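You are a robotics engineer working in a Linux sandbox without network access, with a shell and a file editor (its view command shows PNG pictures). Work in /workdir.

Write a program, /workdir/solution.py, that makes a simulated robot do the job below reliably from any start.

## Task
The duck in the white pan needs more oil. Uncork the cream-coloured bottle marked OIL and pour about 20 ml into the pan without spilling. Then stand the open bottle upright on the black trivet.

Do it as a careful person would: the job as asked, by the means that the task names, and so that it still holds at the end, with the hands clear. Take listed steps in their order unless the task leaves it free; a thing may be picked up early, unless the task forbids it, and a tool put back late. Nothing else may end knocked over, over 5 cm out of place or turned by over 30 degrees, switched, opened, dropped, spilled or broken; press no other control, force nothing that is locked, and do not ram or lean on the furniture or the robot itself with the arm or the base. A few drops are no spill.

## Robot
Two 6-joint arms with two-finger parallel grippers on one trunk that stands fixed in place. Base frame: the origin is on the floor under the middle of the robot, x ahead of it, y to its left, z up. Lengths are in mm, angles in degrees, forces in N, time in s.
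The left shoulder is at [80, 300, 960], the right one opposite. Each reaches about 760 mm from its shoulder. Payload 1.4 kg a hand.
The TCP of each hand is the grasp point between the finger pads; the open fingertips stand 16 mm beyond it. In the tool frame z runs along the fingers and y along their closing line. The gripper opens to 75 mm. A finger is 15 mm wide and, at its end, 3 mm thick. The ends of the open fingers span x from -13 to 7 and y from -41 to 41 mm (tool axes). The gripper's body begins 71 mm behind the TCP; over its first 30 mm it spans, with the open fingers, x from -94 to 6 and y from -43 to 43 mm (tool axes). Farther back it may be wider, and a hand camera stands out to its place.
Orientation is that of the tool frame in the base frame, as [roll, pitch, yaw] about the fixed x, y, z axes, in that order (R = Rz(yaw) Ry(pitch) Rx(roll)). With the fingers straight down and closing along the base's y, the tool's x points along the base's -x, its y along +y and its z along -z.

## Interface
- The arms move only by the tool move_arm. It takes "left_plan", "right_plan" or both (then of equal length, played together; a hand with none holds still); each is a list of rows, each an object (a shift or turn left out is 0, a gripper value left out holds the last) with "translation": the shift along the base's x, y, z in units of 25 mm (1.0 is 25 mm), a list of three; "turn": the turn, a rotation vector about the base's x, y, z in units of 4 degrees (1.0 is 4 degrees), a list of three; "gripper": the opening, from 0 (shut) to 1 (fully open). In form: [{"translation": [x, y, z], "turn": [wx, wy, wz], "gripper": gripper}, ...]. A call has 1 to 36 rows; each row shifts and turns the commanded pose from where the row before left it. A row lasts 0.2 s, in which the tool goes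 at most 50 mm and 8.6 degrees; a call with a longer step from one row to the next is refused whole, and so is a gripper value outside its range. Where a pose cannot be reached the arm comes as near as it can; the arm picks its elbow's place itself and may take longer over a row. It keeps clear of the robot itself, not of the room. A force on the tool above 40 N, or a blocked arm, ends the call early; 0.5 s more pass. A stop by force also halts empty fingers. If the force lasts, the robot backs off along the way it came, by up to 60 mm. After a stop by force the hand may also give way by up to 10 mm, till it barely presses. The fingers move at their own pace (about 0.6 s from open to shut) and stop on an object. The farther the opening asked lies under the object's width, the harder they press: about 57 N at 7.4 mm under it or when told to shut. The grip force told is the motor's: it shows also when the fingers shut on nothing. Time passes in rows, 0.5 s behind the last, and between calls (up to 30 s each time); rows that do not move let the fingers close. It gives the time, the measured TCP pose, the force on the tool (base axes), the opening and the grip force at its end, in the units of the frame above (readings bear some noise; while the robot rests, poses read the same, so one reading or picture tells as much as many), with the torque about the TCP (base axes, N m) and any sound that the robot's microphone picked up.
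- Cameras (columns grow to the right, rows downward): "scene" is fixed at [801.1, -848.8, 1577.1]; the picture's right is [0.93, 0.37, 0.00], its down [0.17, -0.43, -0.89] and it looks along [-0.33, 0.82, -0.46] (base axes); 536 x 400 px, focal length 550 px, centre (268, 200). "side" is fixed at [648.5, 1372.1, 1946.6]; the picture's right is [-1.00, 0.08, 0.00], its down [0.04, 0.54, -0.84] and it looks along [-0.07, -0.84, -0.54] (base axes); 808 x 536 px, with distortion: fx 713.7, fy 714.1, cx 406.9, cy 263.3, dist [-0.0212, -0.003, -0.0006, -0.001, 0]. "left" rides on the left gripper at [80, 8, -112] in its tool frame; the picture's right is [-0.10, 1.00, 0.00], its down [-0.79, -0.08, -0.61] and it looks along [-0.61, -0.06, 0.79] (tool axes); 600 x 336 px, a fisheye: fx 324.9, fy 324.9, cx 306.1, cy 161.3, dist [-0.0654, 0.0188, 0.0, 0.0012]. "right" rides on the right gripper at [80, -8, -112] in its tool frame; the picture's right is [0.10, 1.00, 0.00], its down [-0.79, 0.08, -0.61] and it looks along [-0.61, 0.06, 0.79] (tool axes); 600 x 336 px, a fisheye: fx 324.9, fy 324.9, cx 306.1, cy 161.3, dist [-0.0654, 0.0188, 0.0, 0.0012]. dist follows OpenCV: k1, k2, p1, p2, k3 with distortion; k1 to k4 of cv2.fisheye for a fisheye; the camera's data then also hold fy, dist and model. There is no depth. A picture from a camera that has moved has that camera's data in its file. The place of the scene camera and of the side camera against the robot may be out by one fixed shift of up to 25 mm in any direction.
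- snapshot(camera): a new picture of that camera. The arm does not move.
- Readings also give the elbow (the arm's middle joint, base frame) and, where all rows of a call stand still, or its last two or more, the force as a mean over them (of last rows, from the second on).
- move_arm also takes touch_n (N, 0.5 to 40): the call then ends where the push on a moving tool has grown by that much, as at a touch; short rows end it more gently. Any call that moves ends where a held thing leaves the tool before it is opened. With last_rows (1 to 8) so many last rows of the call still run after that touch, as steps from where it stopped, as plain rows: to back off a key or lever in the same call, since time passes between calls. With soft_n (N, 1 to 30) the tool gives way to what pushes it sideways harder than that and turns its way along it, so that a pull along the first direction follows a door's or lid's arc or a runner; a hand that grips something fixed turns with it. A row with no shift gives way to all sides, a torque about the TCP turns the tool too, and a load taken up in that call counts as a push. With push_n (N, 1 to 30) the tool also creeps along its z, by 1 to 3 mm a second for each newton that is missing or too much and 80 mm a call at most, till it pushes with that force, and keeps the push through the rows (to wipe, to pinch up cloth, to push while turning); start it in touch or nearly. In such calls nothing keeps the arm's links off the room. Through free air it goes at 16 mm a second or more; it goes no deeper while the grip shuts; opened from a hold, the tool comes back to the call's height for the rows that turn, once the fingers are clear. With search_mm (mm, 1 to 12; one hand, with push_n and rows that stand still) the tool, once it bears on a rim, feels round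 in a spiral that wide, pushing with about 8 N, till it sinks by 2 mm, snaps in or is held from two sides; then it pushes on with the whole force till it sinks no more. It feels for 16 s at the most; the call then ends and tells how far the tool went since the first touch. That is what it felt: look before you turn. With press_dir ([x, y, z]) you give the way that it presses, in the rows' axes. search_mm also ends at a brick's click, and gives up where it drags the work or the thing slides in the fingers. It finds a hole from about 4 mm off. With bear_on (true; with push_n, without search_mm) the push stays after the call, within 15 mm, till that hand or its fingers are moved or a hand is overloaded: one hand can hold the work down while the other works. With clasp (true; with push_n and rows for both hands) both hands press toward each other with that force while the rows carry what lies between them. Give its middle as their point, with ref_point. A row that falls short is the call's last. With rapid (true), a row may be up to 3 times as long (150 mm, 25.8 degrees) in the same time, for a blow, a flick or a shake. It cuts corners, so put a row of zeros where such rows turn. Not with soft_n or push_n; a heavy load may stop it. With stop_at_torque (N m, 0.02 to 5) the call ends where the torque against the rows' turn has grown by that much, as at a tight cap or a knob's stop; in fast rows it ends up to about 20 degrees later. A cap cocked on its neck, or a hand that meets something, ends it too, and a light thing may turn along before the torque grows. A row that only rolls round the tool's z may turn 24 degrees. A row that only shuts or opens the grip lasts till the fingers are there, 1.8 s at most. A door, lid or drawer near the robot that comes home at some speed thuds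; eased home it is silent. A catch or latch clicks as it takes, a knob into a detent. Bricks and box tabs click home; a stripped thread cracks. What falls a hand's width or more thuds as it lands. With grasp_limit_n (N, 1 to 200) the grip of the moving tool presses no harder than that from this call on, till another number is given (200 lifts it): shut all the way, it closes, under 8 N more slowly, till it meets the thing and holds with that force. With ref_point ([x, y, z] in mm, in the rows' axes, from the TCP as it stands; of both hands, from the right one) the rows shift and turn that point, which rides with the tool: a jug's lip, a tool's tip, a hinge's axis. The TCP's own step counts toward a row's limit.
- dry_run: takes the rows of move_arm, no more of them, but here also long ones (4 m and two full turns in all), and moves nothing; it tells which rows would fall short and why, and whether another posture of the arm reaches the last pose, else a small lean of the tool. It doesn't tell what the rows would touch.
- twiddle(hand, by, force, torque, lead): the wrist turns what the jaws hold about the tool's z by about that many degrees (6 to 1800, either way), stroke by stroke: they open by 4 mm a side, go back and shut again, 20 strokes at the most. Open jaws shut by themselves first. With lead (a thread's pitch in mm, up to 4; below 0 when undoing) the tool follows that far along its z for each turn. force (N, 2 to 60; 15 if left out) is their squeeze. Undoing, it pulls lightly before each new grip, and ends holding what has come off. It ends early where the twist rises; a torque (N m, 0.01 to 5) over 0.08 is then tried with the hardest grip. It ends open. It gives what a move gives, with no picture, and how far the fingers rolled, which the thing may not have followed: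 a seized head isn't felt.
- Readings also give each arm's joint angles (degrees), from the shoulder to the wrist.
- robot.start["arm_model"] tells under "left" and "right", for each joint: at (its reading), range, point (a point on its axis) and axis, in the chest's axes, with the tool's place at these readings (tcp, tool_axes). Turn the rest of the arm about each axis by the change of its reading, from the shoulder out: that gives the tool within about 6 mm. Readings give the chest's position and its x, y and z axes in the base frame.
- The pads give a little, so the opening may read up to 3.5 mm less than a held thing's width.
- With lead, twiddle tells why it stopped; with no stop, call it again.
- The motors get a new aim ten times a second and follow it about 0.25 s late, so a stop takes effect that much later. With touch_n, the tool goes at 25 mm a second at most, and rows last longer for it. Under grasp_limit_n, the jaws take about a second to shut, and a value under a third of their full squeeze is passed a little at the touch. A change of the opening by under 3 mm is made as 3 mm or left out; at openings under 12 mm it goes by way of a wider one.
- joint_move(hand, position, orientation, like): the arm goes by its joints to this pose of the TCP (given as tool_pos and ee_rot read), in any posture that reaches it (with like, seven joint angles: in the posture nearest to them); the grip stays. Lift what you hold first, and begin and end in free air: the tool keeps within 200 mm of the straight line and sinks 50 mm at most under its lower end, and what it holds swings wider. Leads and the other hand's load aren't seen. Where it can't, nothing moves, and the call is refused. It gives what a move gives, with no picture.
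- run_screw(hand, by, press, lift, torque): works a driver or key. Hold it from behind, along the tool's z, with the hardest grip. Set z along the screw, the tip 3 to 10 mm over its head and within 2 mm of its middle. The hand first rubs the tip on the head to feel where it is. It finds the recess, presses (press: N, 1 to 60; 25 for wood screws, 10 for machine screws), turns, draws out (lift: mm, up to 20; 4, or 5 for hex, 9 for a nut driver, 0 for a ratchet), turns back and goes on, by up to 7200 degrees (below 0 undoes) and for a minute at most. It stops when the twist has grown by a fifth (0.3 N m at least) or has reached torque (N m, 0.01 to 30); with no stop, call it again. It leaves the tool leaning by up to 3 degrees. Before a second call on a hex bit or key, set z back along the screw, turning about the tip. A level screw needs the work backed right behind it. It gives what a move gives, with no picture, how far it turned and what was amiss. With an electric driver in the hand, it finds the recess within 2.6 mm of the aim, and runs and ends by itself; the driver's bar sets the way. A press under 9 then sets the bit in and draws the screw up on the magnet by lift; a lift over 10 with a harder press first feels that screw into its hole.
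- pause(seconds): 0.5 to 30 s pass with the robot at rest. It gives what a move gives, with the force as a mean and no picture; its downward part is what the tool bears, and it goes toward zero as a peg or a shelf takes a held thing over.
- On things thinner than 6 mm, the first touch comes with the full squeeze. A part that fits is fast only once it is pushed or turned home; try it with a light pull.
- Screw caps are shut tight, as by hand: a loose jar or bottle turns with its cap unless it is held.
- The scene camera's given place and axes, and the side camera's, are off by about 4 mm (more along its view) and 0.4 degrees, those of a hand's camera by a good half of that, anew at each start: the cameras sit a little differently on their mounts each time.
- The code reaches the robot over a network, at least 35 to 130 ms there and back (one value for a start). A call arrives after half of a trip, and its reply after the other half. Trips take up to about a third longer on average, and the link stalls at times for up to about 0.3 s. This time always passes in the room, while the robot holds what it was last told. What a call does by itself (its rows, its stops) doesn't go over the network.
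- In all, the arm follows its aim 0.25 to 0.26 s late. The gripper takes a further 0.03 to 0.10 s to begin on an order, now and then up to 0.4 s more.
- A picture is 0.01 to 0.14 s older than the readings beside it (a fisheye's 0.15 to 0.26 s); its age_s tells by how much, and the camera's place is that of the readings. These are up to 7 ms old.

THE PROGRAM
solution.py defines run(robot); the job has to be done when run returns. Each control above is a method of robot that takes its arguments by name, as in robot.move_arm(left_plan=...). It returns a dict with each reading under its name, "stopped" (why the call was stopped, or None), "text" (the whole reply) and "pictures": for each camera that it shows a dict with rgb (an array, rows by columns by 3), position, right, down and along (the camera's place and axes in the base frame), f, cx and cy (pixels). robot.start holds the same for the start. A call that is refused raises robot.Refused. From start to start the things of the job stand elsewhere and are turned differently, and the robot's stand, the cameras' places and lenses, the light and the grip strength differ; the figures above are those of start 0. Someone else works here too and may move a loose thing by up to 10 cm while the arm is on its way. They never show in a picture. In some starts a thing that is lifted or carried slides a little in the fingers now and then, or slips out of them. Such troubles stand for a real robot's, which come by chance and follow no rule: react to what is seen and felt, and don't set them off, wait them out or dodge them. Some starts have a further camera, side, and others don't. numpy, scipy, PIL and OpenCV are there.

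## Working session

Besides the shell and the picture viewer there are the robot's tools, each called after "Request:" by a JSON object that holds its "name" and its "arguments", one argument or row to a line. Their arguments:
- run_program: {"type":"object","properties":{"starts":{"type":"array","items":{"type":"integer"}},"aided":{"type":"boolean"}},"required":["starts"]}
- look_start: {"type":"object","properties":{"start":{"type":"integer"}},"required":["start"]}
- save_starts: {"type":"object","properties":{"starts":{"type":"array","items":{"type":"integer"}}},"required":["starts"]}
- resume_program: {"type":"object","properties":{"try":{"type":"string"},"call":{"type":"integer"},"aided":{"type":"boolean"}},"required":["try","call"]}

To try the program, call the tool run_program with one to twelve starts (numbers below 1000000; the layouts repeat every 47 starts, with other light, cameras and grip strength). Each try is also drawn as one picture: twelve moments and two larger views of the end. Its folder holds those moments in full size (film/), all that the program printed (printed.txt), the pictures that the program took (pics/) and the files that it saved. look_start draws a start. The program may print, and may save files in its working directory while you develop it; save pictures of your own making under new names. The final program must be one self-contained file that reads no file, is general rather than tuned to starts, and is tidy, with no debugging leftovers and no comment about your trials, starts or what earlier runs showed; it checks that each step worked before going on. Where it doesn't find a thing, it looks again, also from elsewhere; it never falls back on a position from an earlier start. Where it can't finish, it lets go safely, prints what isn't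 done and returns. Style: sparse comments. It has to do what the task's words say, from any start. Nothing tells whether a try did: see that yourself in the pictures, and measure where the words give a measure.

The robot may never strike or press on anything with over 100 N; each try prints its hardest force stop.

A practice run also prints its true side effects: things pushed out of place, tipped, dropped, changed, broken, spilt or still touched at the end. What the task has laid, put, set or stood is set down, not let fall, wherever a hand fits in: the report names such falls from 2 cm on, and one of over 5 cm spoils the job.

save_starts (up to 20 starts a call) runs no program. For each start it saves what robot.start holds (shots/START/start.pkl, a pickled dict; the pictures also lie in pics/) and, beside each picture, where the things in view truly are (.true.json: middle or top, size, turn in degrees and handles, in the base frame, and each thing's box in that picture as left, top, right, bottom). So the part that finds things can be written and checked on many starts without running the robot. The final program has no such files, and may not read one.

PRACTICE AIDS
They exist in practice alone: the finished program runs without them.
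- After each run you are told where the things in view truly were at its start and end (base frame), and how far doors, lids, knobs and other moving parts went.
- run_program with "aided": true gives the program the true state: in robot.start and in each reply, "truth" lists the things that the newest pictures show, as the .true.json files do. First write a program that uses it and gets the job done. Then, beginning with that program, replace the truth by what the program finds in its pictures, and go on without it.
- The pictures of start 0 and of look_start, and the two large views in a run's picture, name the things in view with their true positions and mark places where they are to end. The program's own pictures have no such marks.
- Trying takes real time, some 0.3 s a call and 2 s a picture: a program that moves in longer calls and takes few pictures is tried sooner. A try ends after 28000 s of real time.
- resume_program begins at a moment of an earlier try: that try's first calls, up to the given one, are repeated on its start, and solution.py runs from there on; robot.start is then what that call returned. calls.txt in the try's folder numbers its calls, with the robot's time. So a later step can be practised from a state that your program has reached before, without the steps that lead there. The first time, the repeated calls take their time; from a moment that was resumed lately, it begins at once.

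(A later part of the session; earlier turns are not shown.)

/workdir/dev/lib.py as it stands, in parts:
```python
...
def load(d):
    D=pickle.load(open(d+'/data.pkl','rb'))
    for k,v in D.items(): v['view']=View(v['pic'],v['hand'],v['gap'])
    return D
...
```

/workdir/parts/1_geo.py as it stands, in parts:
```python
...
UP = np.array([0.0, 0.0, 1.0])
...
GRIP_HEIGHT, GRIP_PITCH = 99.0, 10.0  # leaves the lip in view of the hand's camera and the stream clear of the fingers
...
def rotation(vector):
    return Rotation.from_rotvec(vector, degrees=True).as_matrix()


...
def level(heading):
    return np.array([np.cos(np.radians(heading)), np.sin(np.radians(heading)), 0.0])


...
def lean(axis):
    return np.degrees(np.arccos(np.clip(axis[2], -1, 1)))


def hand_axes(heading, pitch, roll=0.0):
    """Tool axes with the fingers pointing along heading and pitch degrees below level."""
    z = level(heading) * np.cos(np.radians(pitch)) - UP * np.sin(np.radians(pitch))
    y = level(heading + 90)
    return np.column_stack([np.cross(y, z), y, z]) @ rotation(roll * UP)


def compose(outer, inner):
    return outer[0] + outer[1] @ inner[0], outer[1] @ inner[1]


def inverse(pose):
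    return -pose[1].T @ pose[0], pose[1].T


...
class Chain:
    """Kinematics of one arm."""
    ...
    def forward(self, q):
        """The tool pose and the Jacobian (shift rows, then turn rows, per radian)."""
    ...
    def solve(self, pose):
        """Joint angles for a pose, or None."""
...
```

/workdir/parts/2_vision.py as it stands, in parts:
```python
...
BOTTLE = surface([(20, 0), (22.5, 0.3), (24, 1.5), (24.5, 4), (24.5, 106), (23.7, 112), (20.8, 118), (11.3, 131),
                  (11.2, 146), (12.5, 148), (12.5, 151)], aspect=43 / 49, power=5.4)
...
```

```bash
cd /workdir && cat parts/2_vision.py
```

```text
# ---------------------------------------------------------------- pictures

def ramp(x, low, high):
    return np.clip((x - low) / (high - low), 0, 1)


def sample(image, pixels):
    flat = pixels.reshape(-1, pixels.shape[-2], 2).astype(np.float32)
    values = cv2.remap(image, flat, None, cv2.INTER_LINEAR, borderMode=cv2.BORDER_REPLICATE)
    return values.reshape(pixels.shape[:-1] + image.shape[2:])


class View:
    """A picture with its camera; for a hand's camera also the hand's pose and opening."""

    def __init__(self, picture, hand=None, gap=None):
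        self.rgb = np.asarray(picture["rgb"], np.float32)[..., :3]
        self.eye = np.array(picture["position"], float)
        self.axes = Rotation.from_matrix([picture[key] for key in ("right", "down", "along")]).as_matrix()
        self.focal = np.array([picture["f"], picture.get("fy", picture["f"])])
        self.middle = np.array([picture["cx"], picture["cy"]])
        self.dist = picture.get("dist", [0.0] * 5)
        self.fisheye = picture.get("model") == "fisheye"
        self.hand, self.gap = hand, gap

    def project(self, points):
        x, y, z = np.moveaxis((points - self.eye) @ self.axes.T, -1, 0)
        k = self.dist
        if self.fisheye:
            r = np.hypot(x, y) + 1e-9
            angle = np.arctan2(r, z)
            gain = angle * np.polyval([k[3], k[2], k[1], k[0], 1], angle ** 2) / r
        else:
            z = np.maximum(z, 1e-3)
            r2 = np.minimum((x * x + y * y) / z ** 2, 1.5)
            gain = np.polyval([k[4], k[1], k[0], 1], r2) / z
        return np.stack([x * gain, y * gain], -1) * self.focal + self.middle

    def sees(self, points):
        """Which points lie in the picture and not behind the camera's own gripper."""
        u, v = np.moveaxis(self.project(points), -1, 0)
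        seen = (u > 2) & (v > 2) & (u < self.rgb.shape[1] - 3) & (v < self.rgb.shape[0] - 3)
        if self.hand is not None:
            eye, ray = (self.eye - self.hand[0]) @ self.hand[1], (points - self.eye) @ self.hand[1]
            length = np.linalg.norm(ray, axis=-1)
            for reach in range(78, 190, 6):
                x, y, z = np.moveaxis(eye + ray * (reach / length)[..., None], -1, 0)
                out = np.abs(y) - self.gap / 2
                finger = (z < 18) & (x > 0.93 * z - 30) & (out > 0) & (out < 9 - 0.25 * z)
                body = (z < -66) & (np.abs(y) < 55)
                seen &= ~((finger | body) & (x < 10) & (reach < length))
        return seen

    @cached_property
    def colour(self):
        """Log brightness, red-green and yellow-blue, scaled so that faint changes of hue count."""
        r, g, b = np.moveaxis(np.log(self.rgb + 30), -1, 0)
        return np.dstack([gaussian_filter((r + g + b) / 3, 0.7),
                          gaussian_filter(2.5 * (r - g), 1.0), gaussian_filter(2.0 * ((r + g) / 2 - b), 1.0)])

    @cached_property
    def tensor(self):
        dv, du = np.gradient(self.colour, axis=(0, 1))
        return np.dstack([(du * du).sum(-1), (dv * dv).sum(-1), (du * dv).sum(-1)])

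    def edge(self, pixels, normals):
        """The strength of edges across the normals, less that of edges along them."""
        uu, vv, uv = np.moveaxis(sample(self.tensor, pixels), -1, 0)
        nu, nv = np.moveaxis(normals, -1, 0)
        return np.sqrt(np.maximum((uu - vv) * (nu * nu - nv * nv) + 4 * uv * nu * nv - 0.4 * (uu + vv), 0))

    @cached_property
    def woodiness(self):
        r, g, b = np.moveaxis(gaussian_filter(self.rgb, (0.6, 0.6, 0)), -1, 0)
        hue = (g - b) / np.maximum(r - b, 1)
        return ramp((r - b) / (r + 10), 0.15, 0.45) * ramp(hue, 0.18, 0.33) * ramp(hue, 0.8, 0.65)


# ---------------------------------------------------------------- the bottle and its cork

def surface(profile, aspect=1.0, power=2.0):
    """Points and normals of a body whose superelliptic section follows a (radius, height) profile."""
    profile = np.array(profile, float)
    rings = np.vstack([np.linspace(a, b, int(np.linalg.norm(b - a) / 3) + 1, endpoint=False)
                       for a, b in zip(profile, profile[1:])] + [profile[-1]])
    angles = np.linspace(0, 2 * np.pi, 48, endpoint=False)
    section = np.column_stack([np.cos(angles), np.sin(angles), 0 * angles])
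    section = section / (np.abs(section) ** power).sum(1, keepdims=True) ** (1 / power) * [1, aspect, 0]
    points = rings[:, :1, None] * section + rings[:, 1:, None] * UP
    return points, unit(np.cross(np.roll(points, -1, 1) - np.roll(points, 1, 1), np.gradient(points, axis=0)))


BOTTLE = surface([(20, 0), (22.5, 0.3), (24, 1.5), (24.5, 4), (24.5, 106), (23.7, 112), (20.8, 118), (11.3, 131),
                  (11.2, 146), (12.5, 148), (12.5, 151)], aspect=43 / 49, power=5.4)
CORK = surface([(11, 153.9), (12.2, 154), (12.7, 155), (13.5, 166), (12.9, 168), (11.5, 169), (9, 169.2)])


def outline(shapes, pose, view):
    """The visible points of the shapes' silhouette, their pixels and the normals in the picture."""
    eye, found = (view.eye - pose[0]) @ pose[1], []
    for points, normals in shapes:
        both = np.concatenate([points, normals], -1)
        facing = ((points - eye) * normals).sum(-1)
        for a, b, fa, fb in ((both, np.roll(both, 1, 1), facing, np.roll(facing, 1, 1)),
                             (both[1:], both[:-1], facing[1:], facing[:-1])):
            cut = fa * fb < 0
            found.append(a[cut] + (b[cut] - a[cut]) * (fa[cut] / (fa[cut] - fb[cut]))[:, None])
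    found = np.vstack(found)
    points, normals = pose[0] + found[:, :3] @ pose[1].T, found[:, 3:] @ pose[1].T
    seen = view.sees(points)
    pixels = view.project(points[seen])
    return points[seen], pixels, unit(view.project(points[seen] + normals[seen]) - pixels)


def support(shapes, pose, view):
    """How well the picture's edges bear out the silhouette, from 0 to 1."""
    _, pixels, normals = outline(shapes, pose, view)
    if len(pixels) < 20:
        return 0.0
    before, on, beyond = view.edge(pixels + np.array([-1.5, 0, 1.5])[:, None, None] * normals, normals)
    return float(np.mean(on / (0.015 + np.maximum(on, np.maximum(before, beyond))) * ramp(on / (1e-6 + np.maximum(before, beyond)), 0.6, 1.3)))


def fit(shapes, pose, view, spread, widths=(4, 3, 2, 1.5, 1, 1), prior=None):
    """Draw the silhouette onto the edges. spread: how far shift (mm) and turn (degrees) may be off the prior."""
    prior = prior or pose
    stiffness = 4 / np.square(spread)
    for width in widths:
        points, pixels, normals = outline(shapes, pose, view)
        if len(pixels) < 20:
            break
        offsets = np.linspace(-2.5, 2.5, 21) * max(width, 1.2)
        strength = view.edge(pixels[:, None] + offsets[:, None] * normals[:, None], normals[:, None])
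        near = np.exp(-0.5 * (offsets / (1.5 * width)) ** 2)
        likely = strength ** 2 * (strength / (0.01 + maximum_filter(strength, (1, 7)))) ** 2 / (strength + 0.03) ** 1.5 * near
        total = likely.sum(1) + 1e-9
        wanted = likely @ offsets / total
        weight = total / (total + 0.1) / (1 + (wanted / width) ** 2)
        pivot = pose[0] + 100 * pose[1][:, 2]
        motions = [axis + 0 * points for axis in pose[1].T] + [np.radians(np.cross(axis, points - pivot)) for axis in pose[1].T]
        jacobian = ((view.project(points + np.array(motions)) - pixels) * normals).sum(-1)
        off = np.r_[(prior[0] + 100 * prior[1][:, 2] - pivot) @ pose[1], rotvec(pose[1].T @ prior[1])]
        step = np.linalg.solve((jacobian * weight) @ jacobian.T + np.diag(stiffness),
                               jacobian @ (weight * wanted) + stiffness * off)
        axes = pose[1] @ rotation(step[3:])
        pose = pivot + pose[1] @ step[:3] - 100 * axes[:, 2], axes
    return pose


def cork_candidates(view, places, count):
    """The places of a grid at which the picture shows a cork-sized spot of wood."""
    pixels = view.project(places)
    scale = view.focal[0] / np.linalg.norm(places - view.eye, axis=-1)[..., None]
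    sums = cv2.integral(view.woodiness, sdepth=cv2.CV_32F)

    def total(half):
        return sum(du * dv * sample(sums, pixels + 0.5 + half * scale * [du, dv]) for du in (-1, 1) for dv in (-1, 1))

    score = (total(8) / 256 - (total(26) - total(17)) / 1548) / scale[..., 0] ** 2 * view.sees(places)
    peaks = (score == maximum_filter(score, 9)) & (score > max(0.15, 0.5 * score.max()))
    return places[peaks][np.argsort(-score[peaks])[:count]]


def grid(origin, first, second):
    return origin + first[:, None] + second[None]


def plane(xs, ys, z):
    return grid(z * UP, np.outer(xs, [1, 0, 0]), np.outer(ys, [0, 1, 0]))


def cork_of(pose):
    return pose[0] + CORK_HEIGHT * pose[1][:, 2]


def best_fit(shapes, starts, view, spread):
    """The support and the pose of the best fit from any of the starting poses."""
    def ranked(pairs, widths):
        poses = [(fit(shapes, pose, view, spread, widths, start), start) for pose, start in pairs]
        return sorted(((support(shapes, pose, view), pose, start) for pose, start in poses), key=lambda r: -r[0])

    rough = ranked([(start, start) for start in starts], (3, 2, 1.5))
    fine = ranked([(pose, start) for _, pose, start in rough[:5]], (2, 1.5, 1, 1, 1))
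    return fine[0][:2] if fine else (0.0, None)


def bottle_starts(view, corks, axes, yaws=(0,), ranges=(1,), leans=(0,)):
    for cork, yaw, scale, tip in product(corks, yaws, ranges, leans):
        turned = rotation(tip * view.axes[2]) @ axes @ rotation(yaw * UP)
        yield view.eye + scale * (cork - view.eye) - CORK_HEIGHT * turned[:, 2], turned


def search_bottle(view):
    """Look for the corked bottle all over the front of the counter."""
    corks = cork_candidates(view, plane(np.arange(300, 720, 4), np.arange(-480, 400, 4), COUNTER_Z + CORK_HEIGHT), 4)
    if view.hand is None:
        return best_fit([BOTTLE, CORK], bottle_starts(view, corks, np.eye(3), range(0, 180, 30)), view, [10, 10, 4, 1, 1, 20])
    starts = bottle_starts(view, corks[:2], np.eye(3), range(0, 180, 30), (0.8, 0.9, 1, 1.1, 1.22))
    return best_fit([BOTTLE, CORK], starts, view, [25, 25, 25, 4, 4, 20])


def across(view, reach):
    steps = np.arange(-reach, reach + 1, 2.0)
    return grid(0, np.outer(steps, view.axes[0]), np.outer(steps, view.axes[1]))


def measure_corked(view, guess, reach, leans=(-4, 0, 4), twist=4):
    """Fit the corked bottle within reach of where it is expected."""
    corks = cork_candidates(view, cork_of(guess) + across(view, reach), 2)
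    starts = bottle_starts(view, corks, guess[1], (0,), (0.87, 0.95, 1.04, 1.14), leans)
    return best_fit([BOTTLE, CORK], starts, view, [25, 25, 25, 4, 4, twist])


def measure_outline(view, shapes, guess, reach, spread, ranges=(1,), leans=(0,)):
    """Fit shapes within reach of where they are expected, by their edges alone."""
    shifts, starts = across(view, reach), []
    for start in bottle_starts(view, [cork_of(guess)], guess[1], (0,), ranges, leans):
        points, _, normals = outline(shapes, start, view)
        if len(points) > 20:
            strength = view.edge(view.project(points[::3] + shifts[..., None, :]), normals[::3])
            score = (strength / (strength + 0.03)).mean(-1)
            peaks = score == maximum_filter(score, 5)
            starts += [(start[0] + shift, start[1]) for shift in shifts[peaks][np.argsort(-score[peaks])[:2]]]
    return best_fit(shapes, starts, view, spread)


def measure_held(view, guess):
    """The bottle in the hand whose camera took the picture; it may have slid or swivelled between the pads."""
    starts = [compose(view.hand, compose((np.zeros(3), rotation([0, swivel, 0])), compose(guess, (slide * UP, np.eye(3)))))
              for slide in range(-20, 11, 5) for swivel in (-10, 0, 10)]
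    score, pose = best_fit([BOTTLE], starts, view, [4, 4, 8, 4, 4, 2])
    return score, compose(inverse(view.hand), pose) if pose else guess


# ---------------------------------------------------------------- the trivet and the pan

def find_disc(view, feature, radius, skirt, places):
    """The score (0 to 1) and the middle of the level disc that the feature fills best, among the places."""
    spokes = np.array([level(angle) for angle in range(0, 360, 10)])
    scores = []
    for chunk in np.array_split(places, len(places) // 2000 + 1):
        middle = chunk[:, None]
        hem = np.clip(2 * (unit((view.eye - middle) * [1, 1, 0]) * spokes).sum(-1, keepdims=True), 0, 1) * skirt * UP
        contrast = sum(np.clip(sample(feature, view.project(middle + (1 - band) * radius * spokes))
                               - sample(feature, view.project(middle + (1 + band) * radius * spokes - hem)), -0.5, 1)
                       for band in (0.05, 0.14)) / 2
        seen = view.sees(middle + radius * spokes)
        scores.append((contrast * seen).sum(1) / np.maximum(seen.sum(1), 0.6 * len(spokes)))
    scores = np.concatenate(scores)
    weights = np.maximum(scores - scores.max() + 0.03, 0) * (np.linalg.norm(places - places[scores.argmax()], axis=1) < 40)
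    return scores.max(), weights @ places / weights.sum()


def find_round(view, feature, radius, skirt, region):
    """A hand's camera is placed less surely, so there the distance is judged by the size."""
    places = region.reshape(-1, 3)
    scales = [1] if view.hand is None else [0.8, 0.9, 1, 1.12, 1.25]
    score, middle = find_disc(view, feature, radius, skirt, np.vstack([view.eye + s * (places - view.eye) for s in scales]))
    steps = np.arange(-15, 16, 3.0)
    places = (middle + plane(steps, steps, 0)).reshape(-1, 3)
    scales = [1] if view.hand is None else np.linspace(0.9, 1.1, 11)
    return find_disc(view, feature, radius, skirt, np.vstack([view.eye + s * (places - view.eye) for s in scales]))


def find_trivet(view):
    darkness = -gaussian_filter(view.colour[..., 0], 0.7) / 0.8
    return find_round(view, darkness, TRIVET_RADIUS, 14, plane(np.arange(330, 660, 10), np.arange(-400, 500, 10), TRIVET_Z))


def find_pan(view):
    r, g, b = np.moveaxis(gaussian_filter(view.rgb, (1, 1, 0)), -1, 0)
    creaminess = (np.minimum(r, g) - b) / (np.maximum(r, g) + 60) / 0.1
    return find_round(view, creaminess, PAN_RADIUS, 0, plane(np.arange(600, 1000, 12), np.arange(-450, 300, 12), PAN_RIM_Z))


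def clutter(view, spot):
    """How much edge the counter shows round a spot."""
    steps = np.arange(-50, 51, 2.0)
    points = (spot + plane(steps, steps, 0)).reshape(-1, 3)
    points = points[view.sees(points)]
    if len(points) < 0.4 * len(steps) ** 2:
        return np.inf
    return np.sqrt(np.percentile(sample(view.tensor, view.project(points))[:, :2].sum(-1), 99))


# ---------------------------------------------------------------- the oil

def change(first, second):
    """How far each pixel lies outside the range of its neighbours in the other picture."""
    kernel = np.ones((3, 3), np.uint8)
    outside = [np.maximum(a - cv2.dilate(b, kernel), cv2.erode(b, kernel) - a) for a, b in ((first, second), (second, first))]
    return cv2.blur(np.maximum(np.maximum(*outside), 0).max(-1), (3, 3))
```

```bash
cd /workdir && cat parts/4_job.py && cat dev/trace.py && cat dev/lib.py && cat dev/fits.py && ls && ls dev
```

```text
# ---------------------------------------------------------------- the job

FORWARD = level(0)


class Job:
    """The right hand holds the bottle; the left draws the cork and lends its camera."""

    def __init__(self, robot):
        self.arms = Arms(robot)
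        self.cameras = [name for name in robot.start["pictures"] if name not in self.arms.chain]
        self.held = None  # the bottle's pose in the right hand
        self.trivet = self.pan = None

    def vantage(self, hand, place, back, height=1110):
        """A pose from which the hand's camera looks down on a place."""
        chain = self.arms.chain[hand]
        outward = 1 if hand == "right" else -1
        headings = bearing(place - chain.shoulder) + outward * np.array([0, 15, 30, 45])
        poses = [(place * [1, 1, 0] - back * level(heading) + height * UP, hand_axes(heading, pitch))
                 for pitch in (58, 54, 50, 44) for heading in headings]
        return next((pose for pose in poses if chain.margin(pose) > 9), poses[-4])

    def survey(self):
        views = [self.arms.look(name) for name in self.cameras]
        trivets = [place for score, place in map(find_trivet, views) if score > 0.6]
        pans = [place for score, place in map(find_pan, views) if score > 0.7]
        self.trivet = np.mean(trivets, 0) if trivets else None
        self.pan = np.mean(pans, 0) if pans else None
        return [pose[0] for score, pose in sorted(map(search_bottle, views), key=lambda found: -found[0]) if score > 0.3]

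    def raise_hands(self):
        low = {hand: self.arms.pose(hand) for hand in self.arms.chain if self.arms.pose(hand)[0][2] < 1000}
        if low:
            self.arms.go(**{hand: (place * [1, 1, 0] + 1030 * UP, axes) for hand, (place, axes) in low.items()})

    # ------------------------------------------------------------ taking the bottle

    def find_bottle(self):
        arms = self.arms
        for place, height in [(place, 1110) for place in self.survey()] + [(np.array([470, y, 0]), 1160) for y in (-150, 50, -350)]:
            for _ in range(3):
                arms.swing(right=self.vantage("right", place, 150, height))
                score, bottle = search_bottle(arms.look("right"))
                if score < 0.4:
                    break
                if apart(bottle[0], place) < 50 and height == 1110:
                    return bottle
                place, height = bottle[0], 1110
        raise Trouble("the bottle was not found")

    @staticmethod
    def approach(bottle, side):
        """Poses of the right hand: over, before and at the bottle, and the grasp."""
        stance = bottle[0], bottle[1] @ rotation(side * UP)
        return [compose(stance, (height * UP - back * FORWARD, hand_axes(0, pitch)))
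                for back, height, pitch in ((90, 205, 40), (60, 158, 30), (25, 122, 16), (0, GRIP_HEIGHT, GRIP_PITCH))]

    def take_bottle(self):
        arms = self.arms
        for _ in range(4):
            bottle = self.find_bottle()
            bottle = bottle[0], rotation(bearing(bottle[1][:, 0]) * UP)
            side = max((0, 90, 180, 270), key=lambda side: self.ease(bottle, side))
            arms.go(right=self.approach(bottle, side)[0])
            bottle = self.line_up(bottle, side)
            if bottle and self.grasp(bottle, side):
                return
        raise Trouble("the bottle could not be taken")

    def ease(self, bottle, side):
        poses = self.approach(bottle, side)
        if poses[-1][1][:, 2] @ unit(bottle[0] - self.arms.chain["right"].shoulder) < 0.3:
            return -100
        over_trivet = self.trivet is not None and apart(poses[-1][0] - 125 * poses[-1][1][:, 2], self.trivet) < TRIVET_RADIUS + 35
        return self.arms.chain["right"].margin(*poses) - 20 * over_trivet

    def line_up(self, bottle, side):
        """Look from close by till the bottle stands where it is expected."""
        for _ in range(3):
            self.arms.go(0.7, True, right=self.approach(bottle, side)[1])
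            score, seen = measure_corked(self.arms.look("right"), bottle, 50)
            if score < 0.4:
                break
            if np.linalg.norm(cork_of(seen) - cork_of(bottle)) < 15:
                return seen
            bottle = seen
        self.arms.go(right=self.approach(bottle, side)[0])
        return None

    def grasp(self, bottle, side):
        arms = self.arms
        over, before, near, grasp = self.approach(bottle, side)
        arms.go(0.6, True, right=near)
        arms.go(0.5, True, right=grasp)
        score, seen = measure_outline(arms.look("right"), [BOTTLE], bottle, 12, [6, 6, 6, 3, 3, 4])
        if score > 0.3 and 39 < arms.grip("right", 0) < 52:
            wide = arms.gap("right") > 45.7
            self.held = compose(inverse((GRIP_HEIGHT * UP, hand_axes(0, GRIP_PITCH))), (np.zeros(3), rotation(90 * wide * UP)))
            shift, turn = arms.load("right", BOTTLE_WEIGHT * UP)
            arms.shift(0.5, right=(shift + 90 * UP, turn))
            return True
        arms.grip("right", 75)
        for pose in (near, before, over):
            arms.go(0.6, right=pose)
        return False

    def check_hold(self):
        if self.arms.gap("right") < 35:
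            self.held = None
            raise Trouble("the bottle has slipped out of the hand")
        score, held = measure_held(self.arms.look("right"), self.held)
        if score > 0.3:
            self.held = held

    def bottle(self):
        return compose(self.arms.pose("right"), self.held)

    # ------------------------------------------------------------ the cork

    def uncork(self):
        arms = self.arms
        station = np.array([400.0, 0, 1180]), rotation(18 * level(177))
        arms.go(1, True, right=compose(station, ((GRIP_HEIGHT - CORK_HEIGHT) * UP, hand_axes(87, GRIP_PITCH))))
        for _ in range(3):
            self.check_hold()
            bottle = self.bottle()
            arms.swing(left=self.pinch(bottle, 150))
            for _ in range(3):
                arms.go(0.7, True, left=self.pinch(bottle, 80))
                score, seen = measure_corked(arms.look("left"), bottle, 60, (-7, 0, 7), 6)
                if score < 0.35:
                    continue
                moved, bottle = np.linalg.norm(cork_of(seen) - cork_of(bottle)), seen
                if moved < 12:
                    arms.go(0.4, True, left=self.pinch(bottle, 30))
                    arms.go(0.4, True, left=self.pinch(bottle, 0))
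                    if 20 < arms.grip("left", 0) < 30 and self.pull(bottle[1][:, 2]):
                        return
                    arms.grip("left", 75)
                    arms.go(0.5, left=self.pinch(bottle, 80))
                    break
        raise Trouble("the cork could not be drawn")

    @staticmethod
    def pinch(bottle, back):
        """The left hand's pose at the cork, or so far short of it."""
        stance = cork_of(bottle), Rotation.align_vectors([bottle[1][:, 2]], [UP])[0].as_matrix()
        return compose(stance, ((4 + back / 10) * UP - back * level(-70), hand_axes(-70, PINCH_PITCH)))

    def pull(self, axis):
        """Pull the hands apart harder and harder, in such a way that the soft wrists stay as they are."""
        arms = self.arms
        start = {hand: arms.pose(hand) for hand in arms.chain}
        step = {"left": arms.load("left", axis), "right": arms.load("right", - self.bottle()[1][:, 2])}
        for count in range(1, 31):
            arms.shift(**step)
            parted = (arms.pose("left")[0] - start["left"][0] - arms.pose("right")[0] + start["right"][0]) @ axis
            if parted > 35 or arms.gap("left") < 18:
                break
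        if parted > 35 and arms.gap("left") > 18:
            return True
        arms.shift(0.6, **{hand: (-count * shift, -count * turn) for hand, (shift, turn) in step.items()})
        return False

    def find_trivet(self):
        """Look at the trivet with the left hand's camera, going elsewhere if it is not in view."""
        arms = self.arms
        known = [] if self.trivet is None else [self.trivet]
        for place in known + [np.array([450, y, 0]) for y in (150, 0, 300)]:
            for _ in range(2):
                pose = self.vantage("left", place + [0, 50, 0], 180)
                if np.linalg.norm(arms.pose("left")[0] - pose[0]) > 40:
                    arms.swing(left=pose)
                view = arms.look("left")
                score, seen = find_trivet(view)
                if score < 0.6:
                    break
                if apart(seen, place) < 60:
                    self.trivet = seen
                    return view
                place = seen
        raise Trouble("the trivet was not found")

    def put_cork_down(self):
        arms = self.arms
        arms.go(left=(arms.pose("left")[0] + [-20, 130, -20], hand_axes(-55, PINCH_PITCH)),
                right=(np.array([430.0, -130, 1110]), hand_axes(40, GRIP_PITCH)))
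        view = self.find_trivet()
        spots = [self.trivet + [x, y, COUNTER_Z - TRIVET_Z] for y in (200, 240, 280) for x in (10, 40, 70)]
        spot = min(spots, key=lambda spot: max(clutter(view, spot), 0.03))
        axes = hand_axes(bearing(spot - arms.chain["left"].shoulder), PINCH_PITCH)
        place = spot * [1, 1, 0] + (COUNTER_Z + 21) * UP
        arms.go(left=(place + 90 * UP, axes))
        arms.go(0.5, True, left=(place + 35 * UP, axes))
        arms.lower("left", 70)
        arms.grip("left", 60)
        arms.shift(0.5, left=(80 * UP - 30 * axes[:, 2], np.zeros(3)))
        arms.grip("left", 75)
        self.find_trivet()

    # ------------------------------------------------------------ pouring

    def pour(self):
        pass

    # ------------------------------------------------------------ the trivet

    def stand_on_trivet(self):
        arms = self.arms
        self.check_hold()
        self.find_trivet()
        shoulder = arms.chain["right"].shoulder
        heading = bearing(self.trivet - shoulder)
        wide = abs(self.held[1][1, 0]) > 0.7
        stance = self.trivet * [1, 1, 0] + TRIVET_Z * UP, rotation((heading + 90 * wide) * UP)
        place, axes = compose(stance, inverse(self.held))
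        arms.go(right=(place + 100 * UP, axes))
        arms.go(0.6, True, right=(place + 35 * UP, axes))
        view = arms.look("left")
        score, trivet = find_trivet(view)
        score, seen = measure_outline(view, [BOTTLE], self.bottle(), 50, [25, 25, 25, 4, 4, 6], (0.9, 1, 1.1), (-6, 0, 6))
        arms.lower("right", 70)
        arms.shift(right=arms.load("right", -0.4 * BOTTLE_WEIGHT * UP))
        bottle = self.bottle()
        arms.grip("right", 75)
        self.held = None
        over, before, near, _ = self.approach(bottle, -90 * wide)
        for pose in (near, before, over):
            arms.go(0.6, right=pose)
        view = arms.look("left")
        score, trivet = find_trivet(view)
        score, seen = measure_outline(view, [BOTTLE], bottle, 50, [25, 25, 25, 4, 4, 6], (0.9, 1, 1.1), (-6, 0, 6))


def run(robot):
    job = Job(robot)
    try:
        job.raise_hands()
        job.take_bottle()
        job.uncork()
        job.put_cork_down()
        job.pour()
        job.stand_on_trivet()
    except (Trouble, robot.Refused) as trouble:
        print("Not done:", trouble)


# ---- development only
import pickle, functools
np.set_printoptions(precision=1,suppress=True,linewidth=220)
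DATA={}; STATE={'t':0,'truth':[]}
def LOG(*a):
    with open('log.txt','a') as f: print('%6.1f'%STATE['t'],*a,file=f)
def thing(T,name):
    L=[t for t in T or [] if t['name']==name and 'centre' in t]
    return L[0] if L else None
def brief(x):
    if isinstance(x,View): return 'view%d'%x.n
    if isinstance(x,tuple) and len(x)==2 and getattr(x[1],'shape',0)==(3,3): return '<%s z%s h%.0f>'%(x[0],(x[1][:,2]*57.3)[:2],bearing(x[1][:,0]))
    if isinstance(x,(tuple,list)): return '('+' '.join(brief(y) for y in x[:4])+')'
    if isinstance(x,(float,np.floating)): return '%.3f'%x
    return str(x) if np.size(x)<7 else '..'
class Spy:
    def __init__(s,r): s.r=r; s.start=r.start; s.Refused=r.Refused
    def __getattr__(s,k):
        def f(**kw):
            x=getattr(s.r,k)(**kw); STATE['t']=x.get('t',STATE['t']); STATE['last']=x
            if x.get('truth'): STATE['truth']=x['truth']
            if k!='snapshot':
                extra=[l for l in x['text'].split('\n') if l and not l.startswith(('t:','left_','right_','chest','left joints','right joints','stops so far'))]
                if extra or x['stopped']: LOG('   !',x['stopped'],extra)
            return x
        return f
_look=Arms.look
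def look(self,camera):
    v=_look(self,camera); v.n=len(DATA); x=STATE['last']
    DATA[v.n]=dict(pic=x['pictures'][camera],hand=v.hand,gap=v.gap,truth=x.get('truth'),camera=camera,t=STATE['t'],calls=[])
    return v
Arms.look=look
def wrap_vision(name):
    f=globals()[name]
    def g(view,*a,**k):
        r=f(view,*a,**k); DATA[view.n]['calls'].append((name,[x for x in a if not isinstance(x,list) or len(x)>2],r))
        tr=thing(DATA[view.n]['truth'],{'find_trivet':'trivet','find_pan':'shallow casserole pan'}.get(name,'oil bottle'))
        LOG('  see',name,view.n,DATA[view.n]['camera'],brief(r),'' if not tr or name=='clutter' else 'true %s yaw %s tilt %s'%(tr['centre'],tr.get('yaw'),tr.get('tilt')))
        return r
    globals()[name]=g
for n in ('search_bottle','measure_corked','measure_outline','measure_held','find_trivet','find_pan','clutter'): wrap_vision(n)
_follow=Arms.follow
def follow(self,paths,pace,rest):
    try: _follow(self,paths,pace,rest)
    finally:
        for h in paths:
            p,R=self.pose(h); LOG('    ',h,p,'head %.0f pitch %.1f'%(bearing(R[:,2]),-np.degrees(np.arcsin(R[2,2]))),'gap',self.gap(h),'F',self.reading[h+'_contact_force'],'q',self.joints(h).round())
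Arms.follow=follow
def wrap_job(cls,name):
    f=getattr(cls,name)
    def g(self,*a,**k):
        LOG('>',name,*map(brief,a)); r=f(self,*a,**k); LOG('<',name,brief(r)); return r
    setattr(cls,name,g)
for n,f in list(vars(Job).items()):
    if callable(f) and not isinstance(f,staticmethod) and n not in ('__init__','vantage','ease','bottle','tilt'): wrap_job(Job,n)
for n in ('grip','lower'): wrap_job(Arms,n)
_run=run
def run(robot):
    try: _run(Spy(robot))
    finally: pickle.dump(DATA,open('data.pkl','wb'))
import sys,pickle,glob,time,json,os
sys.path.insert(0,'/workdir/dev')
exec(open('/workdir/parts/1_geo.py').read()); exec(open('/workdir/parts/2_vision.py').read())
from mont import mont
np.set_printoptions(precision=1,suppress=True,linewidth=200)
def thing(T,name):
    L=[t for t in T or [] if t['name']==name and 'centre' in t]
    return L[0] if L else None
def draw(view,shapes,pose,label='',size=300,col=(0,255,0),flip=True,tall=2):
    px=outline(shapes,pose,view)[1] if pose else []
    if len(px)==0: px=view.middle[None]
    c=(px.min(0)+px.max(0))/2; h=max(np.ptp(px,axis=0).max()*0.6,20); k=size*tall/(2*h)
    M=np.array([[k,0,size/2-k*c[0]],[0,k,size*tall/2-k*c[1]]])
    im=cv2.warpAffine(view.rgb[:,:,::-1].astype(np.uint8),M,(size,int(tall*size)),flags=cv2.INTER_CUBIC)
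    for p in px@M[:,:2].T+M[:,2]: cv2.circle(im,tuple(int(round(x)) for x in p),1,col,-1)
    if flip and view.hand is not None: im=im[::-1,::-1].copy()
    for i,l in enumerate(label.split('\n')): cv2.putText(im,l,(3,16+18*i),0,0.5,(255,0,255),2)
    return im
def load(d):
    D=pickle.load(open(d+'/data.pkl','rb'))
    for k,v in D.items(): v['view']=View(v['pic'],v['hand'],v['gap'])
    return D
def calls(pattern,name):
    for d in sorted(glob.glob('/workdir/runs/'+pattern)):
        if not os.path.exists(d+'/data.pkl'): continue
        for k,v in load(d).items():
            for c in v.get('calls',[]):
                if c[0]==name: yield os.path.basename(d).replace('start','s')+':%s'%k,v,c[1],c[2]
from lib import *
ims=[]
for name in sys.argv[2].split(','):
  for tag,v,a,r in calls(sys.argv[1],name):
    pose=compose(v['view'].hand,r[1]) if name=='measure_held' else r[1]
    if len(sys.argv)>3 and r[0]>float(sys.argv[3]): continue
    ims.append(draw(v['view'],[BOTTLE,CORK] if name in('search_bottle','measure_corked') else [BOTTLE],pose,f'{tag}\n{r[0]:.2f}',240,tall=1.6))
mont(ims[:32],min(8,len(ims)),w=240)
build.sh
dev
parts
pics
runs
shots
solution.py
start0
base.py
bott.png
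cam.py
exp1.py
fits.py
kin.py
layouts.npy
lib.py
mont.py
opt.py
quick.py
scan.py
scan2.py
scene0.png
scene1.png
sets.pkl
show.py
side0.png
t1.py
t2.py
t3.py
t4.py
t5.py
t6.py
t7.py
t8.py
t9.py
table.py
trace.py
v.png
v1.png
z.py
```

```bash
cd /workdir && cat dev/exp1.py && ls runs && cat dev/mont.py && cat dev/opt.py && cat dev/z.py
```

```text
def _run(robot):
    arms=Arms(robot)
    u=rotation(22*level(177))[:,2]
    ff={'left':arms.load('left',u),'right':arms.load('right',-u)}
    p0={h:arms.pose(h) for h in ff}
    def rows(fs,**k):
        r=arms.reading=robot.move_arm(**{h+'_plan':[{"translation":(f*d/25).tolist(),"turn":(f*w/4).tolist()} for f in fs] for h,(d,w) in ff.items()},**k)
        LOG(fs,k,r['stopped'] and r['stopped'][:60],'pop' in r['text'])
        for h in ff: LOG('    ',h,*difference(p0[h],arms.pose(h)),r[h+'_contact_force'],arms.gap(h))
        return r
    rows([2,2])
    for F in range(12,28,1):
        r=rows([(F-4)/4]*4+[0,0]+[-(F-4)/4]*4)
        if r['stopped'] or 'pop' in r['text']: break
003_start1
004_start1
005_start1
006_start1
007_start1
008_start1
009_start1
010_start1
011_start1
012_start1
013_start0
013_start12
013_start2
013_start3
013_start7
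013_start9
014_start0
014_start2
014_start9
015_start0
015_start2
016_start0
017_start0
018_start0
019_start0
020_start0
import sys,cv2,numpy as np,os
def mont(files,cols,out='/workdir/dev/v.png',w=600,flip=False):
    ims=[]
    for f in files:
        im=cv2.imread(f) if isinstance(f,str) else f
        if flip and isinstance(f,str) and ('left' in f or 'right' in f): im=im[::-1,::-1]
        im=cv2.resize(im,(w,int(im.shape[0]*w/im.shape[1])),interpolation=cv2.INTER_CUBIC).copy()
        if isinstance(f,str): cv2.putText(im,os.path.basename(f)[:-4],(5,18),0,0.55,(0,255,0),2)
        ims.append(im)
    rows=[]
    for i in range(0,len(ims),cols):
        r=ims[i:i+cols];H=max(x.shape[0] for x in r)
        r=[cv2.copyMakeBorder(x,0,H-x.shape[0],0,0,0) for x in r]+[np.zeros((H,w,3),np.uint8)]*(cols-len(r))
        rows.append(np.hstack(r))
    cv2.imwrite(out,np.vstack(rows))
if __name__=='__main__':
    mont(sys.argv[3:],int(sys.argv[1]),w=int(sys.argv[2]),flip=True)
from lib import *
from scipy.spatial import cKDTree
st=pickle.load(open('shots/0/start.pkl','rb')); L,R=Chain(st,'left'),Chain(st,'right')
def model(gap,side):
    P=[]
    for z in np.arange(-71,17,6.):
        for x in np.linspace(min(-21.7+.69*z,-13),7,8):
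            for y in (gap/2,gap/2+3+(16-z)*.3*(x>-30)): P+=[(x,y,z),(x,-y,z)]
    P+=list(product(np.linspace(-94,6,11),np.linspace(-50,50,11),np.linspace(-110,-71,4)))
    P+=[(38*np.cos(a),38*np.sin(a),z) for a in np.linspace(0,6.28,16) for z in np.arange(-200,-100,10)]
    P+=list(product((62,80,98),(side*8-20,side*8,side*8+20),(-135,-112,-100)))
    return np.array(P)
ML,MR=model(60,1),model(46,-1)
def torques(ch,q,F): return np.abs(ch.forward(q)[1][:3].T@F/1000/ch.STIFFNESS*57.3)
def ev(x,show=False):
    S=np.array(x[:3]); hr,tilt,tdir,hl,pl=x[3:]
    Tl=rotation(tilt*level(tdir+90)); u=Tl[:,2]
    pr=(S-62*u,Tl@hand_axes(hr,10)); pL=(S+4*u,Tl@hand_axes(hl,pl))
    qr,ql=R.solve(pr),L.solve(pL)
    if qr is None or ql is None: return -100
    fr,fl=9/torques(R,qr,u).max()+2,8.7/torques(L,ql,u).max()
    m=min(R.margin(pr),L.margin(pL),L.margin((pL[0]-80*(Tl@level(hl))+8*u,pL[1])))
    # tolerance to the left's frame being off
    for dz,w in ((35,7),(35,-7),(-35,7)):
        m=min(m,12+L.margin((pL[0]+dz*UP,rotation(w*level(hl+90))@pL[1])))
    a=pL[0]+ML@pL[1].T; b=pr[0]+MR@pr[1].T
    c=cKDTree(a).query(b)[0].min()
    gr,gl=R.give(qr,-u),L.give(ql,u)
    after=lean(rotation(20*gr[1])@u)
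    if show: print(np.round(x),'Fr %.0f Fl %.0f margin %.0f clear %.0f after %.0f'%(fr,fl,m,c,after),'give',gr[0],gl[0],qr,ql)
    return min(fr,fl,24)-max(0,18-m)-max(0,24-c)-max(0,after-45)*.3
lo=np.array([385,-120,1170,20,0,20,-130,40]); hi=np.array([470,120,1230,110,30,200,-10,80])
ev([400,0,1180,87,18,87,-70,48],True)
rng=np.random.default_rng(int(sys.argv[1]))
for rep in range(3):
    X=rng.uniform(lo,hi,(150,8)); s=[ev(x) for x in X]; x=X[np.argmax(s)]; f=max(s)
    for i in range(500):
        y=np.clip(x+rng.normal(size=8)*(hi-lo)*.12*(1-i/550)*(rng.random(8)<.5),lo,hi); g=ev(y)
        if g>f: x,f=y,g
    print('%.1f'%f,end=' '); ev(x,True)
import sys,cv2,glob,numpy as np,os
sys.path.insert(0,'dev')
from mont import mont
def crop(files,box,cols,w,flip=True):
    ims=[]
    for f in files:
        im=cv2.imread(f)
        if flip: im=im[::-1,::-1]
        x0,y0,x1,y1=box; im=im[y0:y1,x0:x1]
        im=cv2.resize(im,(w,int(im.shape[0]*w/im.shape[1])),interpolation=cv2.INTER_CUBIC).copy()
        cv2.putText(im,os.path.basename(f)[:3],(3,14),0,0.5,(0,255,0),1); ims.append(im)
    mont(ims,cols,w=w)
if __name__=='__main__':
    crop(sys.argv[4:],[int(x) for x in sys.argv[3].split(',')],int(sys.argv[1]),int(sys.argv[2]))
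```

View /workdir/start0/pics/000_side.png

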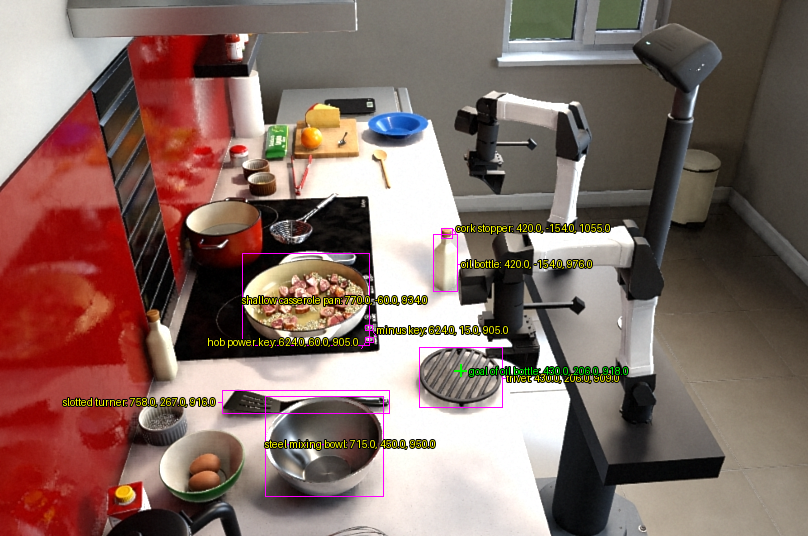

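```bash
cd /workdir && cat > dev/t10.py <<'EOF'
from lib import *
st=pickle.load(open('shots/0/start.pkl','rb')); L,R=Chain(st,'left'),Chain(st,'right')
print(R.limits)
held=compose(inverse((GRIP_HEIGHT*UP,hand_axes(0,GRIP_PITCH))),(np.zeros(3),np.eye(3)))
for S,hr,tilt,tdir,hl,pl in (((400,0,1180),87,18,87,-70,48),((390,54,1175),97,27,187,-83,42),((400,0,1210),87,18,87,-70,48),((400,0,1240),87,22,87,-70,48)):
    S=np.array(S,float); Tl=rotation(tilt*level(tdir+90)); u=Tl[:,2]
    pr=(S-62*u,Tl@hand_axes(hr,10)); pL=(S+4*u,Tl@hand_axes(hl,pl))
    qr,ql=R.solve(pr),L.solve(pL); print(S,qr,ql)
    if qr is None or ql is None: continue
    dr=np.degrees(R.forward(qr)[1][:3].T@-u/1000/R.STIFFNESS); dl=np.degrees(L.forward(ql)[1][:3].T@u/1000/L.STIFFNESS)
    print('  dq/N',dr*10,dl*10)
    for F in (0,10,20,30):
        p=R.forward(qr+F*dr)[0]; b=compose(p,held); P=BOTTLE[0].reshape(-1,3)@b[1].T+b[0]
        print('   ',F,'tcp',p[0],'low',P[P[:,2].argmin()],'lean %.0f'%lean(b[1][:,2]),'left',L.forward(ql+F*dl)[0][0],ql+F*dl)
EOF
python dev/t10.py; cat runs/020_start0/log.txt | tail -12
```

```text
[[-148.  173.]
 [ -88.  118.]
 [   2.  175.]
 [ -88.   88.]
 [   2.  178.]
 [-118.  118.]]
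[ 400.    0. 1180.] [ 25.   12.5  73.9  52.3  38.7 -41.5] [ 29.9  17.7  51.4  61.5  52.5 -19.5]
  dq/N [-0.7  2.6  2.5  7.3  5.9 -0. ] [-0.8 -3.1 -2.3 -6.  -1.5 -0. ]
    0 tcp [ 398.9  -19.2 1121. ] low [ 395.9  -28.1 1020.2] lean 18 left [ 400.1    1.2 1183.8] [ 29.9  17.7  51.4  61.5  52.5 -19.5]
    10 tcp [ 392.6  -42.8 1067.9] low [389.2 -70.6 969.7] lean 30 left [ 403.2    2.3 1238.4] [ 29.1  14.6  49.1  55.5  51.  -19.5]
    20 tcp [ 377.   -71.3 1022.4] low [ 358.  -113.3  932.1] lean 43 left [ 398.5    7.7 1295.6] [ 28.3  11.5  46.7  49.5  49.5 -19.5]
    30 tcp [ 354.2 -103.   986.9] low [ 320.2 -159.3  909.6] lean 56 left [ 385.1   17.4 1353.6] [ 27.5   8.4  44.4  43.4  48.  -19.5]
[ 390.   54. 1175.] [ 29.9  12.1  94.    2.6  28.8 -43.9] [ 32.6   1.3  71.4  57.4  67.7 -52.2]
  dq/N [-1.   3.5  2.3  6.1  6.2 -0. ] [ 0.9 -3.  -2.3 -5.  -4.3 -0. ]
    0 tcp [ 417.9   57.4 1119.7] low [ 445.3   57.8 1022.8] lean 27 left [ 388.1   53.9 1178.4] [ 32.6   1.3  71.4  57.4  67.7 -52.2]
    10 tcp [ 432.8   41.8 1052.2] low [444.1  45.4 951. ] lean 19 left [ 376.8   38.6 1232.2] [ 33.5  -1.7  69.   52.4  63.4 -52.2]
    20 tcp [436.3  18.3 985.7] low [436.3  10.5 883.9] lean 19 left [ 357.5   29.2 1288.1] [ 34.4  -4.7  66.7  47.4  59.2 -52.2]
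    30 tcp [428.3 -12.  923.5] low [418.5 -35.7 825.2] lean 27 left [ 330.2   26.3 1344. ] [ 35.3  -7.8  64.4  42.4  54.9 -52.2]
[ 400.    0. 1210.] [ 25.   15.3  63.   60.3  38.7 -41.5] [ 29.9  27.8  26.6  76.2  52.5 -19.5]
  dq/N [-0.7  2.6  2.4  7.3  5.9 -0. ] [-0.8 -3.1 -2.1 -6.  -1.5 -0. ]
    0 tcp [ 398.8  -19.2 1150.8] low [ 395.7  -28.2 1049.9] lean 18 left [ 400.     1.3 1213.6] [ 29.9  27.8  26.6  76.2  52.5 -19.5]
    10 tcp [ 395.2  -41.7 1099. ] low [ 391.9  -69.3 1000.8] lean 29 left [ 400.3    3.9 1265.2] [ 29.1  24.7  24.6  70.1  51.  -19.5]
    20 tcp [ 382.6  -68.9 1054.4] low [ 364.  -110.7  963.9] lean 42 left [ 393.2   10.5 1319. ] [ 28.3  21.5  22.5  64.1  49.5 -19.5]
    30 tcp [ 362.9  -99.4 1019.2] low [ 329.5 -155.3  941.5] lean 56 left [ 378.1   21.1 1373.3] [ 27.5  18.4  20.4  58.   48.  -19.5]
[ 400.    0. 1240.] [ 25.6  26.5  34.8  81.2  41.9 -44.2] None
  58.0      left [ 7.6 -0.4 -2.2] [0.1 0.2 0.8] [6.1, -3.0, 3.2] 24.8
  58.0      right [ 5.5 -1.4 -5.4] [-0.7  0.3 -1.5] [-0.8, 1.2, -3.4] 42.6
  60.6 [3.5, 3.5, 3.5, 3.5, 0, 0, -3.5, -3.5, -3.5, -3.5] {} None False
  60.6      left [ 7.9 -1.6 -3.8] [0.6 0.6 0.8] [-0.9, -0.9, -5.7] 24.8
  60.6      right [ 5.6 -1.9 -6.8] [-1.   0.5 -1.5] [-0.2, 0.5, -1.5] 42.6
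  63.2 [3.75, 3.75, 3.75, 3.75, 0, 0, -3.75, -3.75, -3.75, -3.75] {} None False
  63.2      left [ 7.8 -2.3 -2.9] [0.4 0.3 0.5] [3.7, -3.0, -0.7] 24.8
  63.2      right [ 5.7 -4.6 -5.7] [-0.6  0.6 -1.6] [4.9, 3.7, 2.8] 42.6
  65.8    ! None ['heard: pop']
  65.8 [4.0, 4.0, 4.0, 4.0, 0, 0, -4.0, -4.0, -4.0, -4.0] {} None True
  65.8      left [-0.1  0.5 28.5] [-2.9 -4.8 -0.1] [2.1, 0.5, 3.7] 24.8
  65.8      right [  0.1 -10.6 -28.7] [-4.5  3.8 -2.5] [-3.4, -1.5, -8.1] 42.6
```

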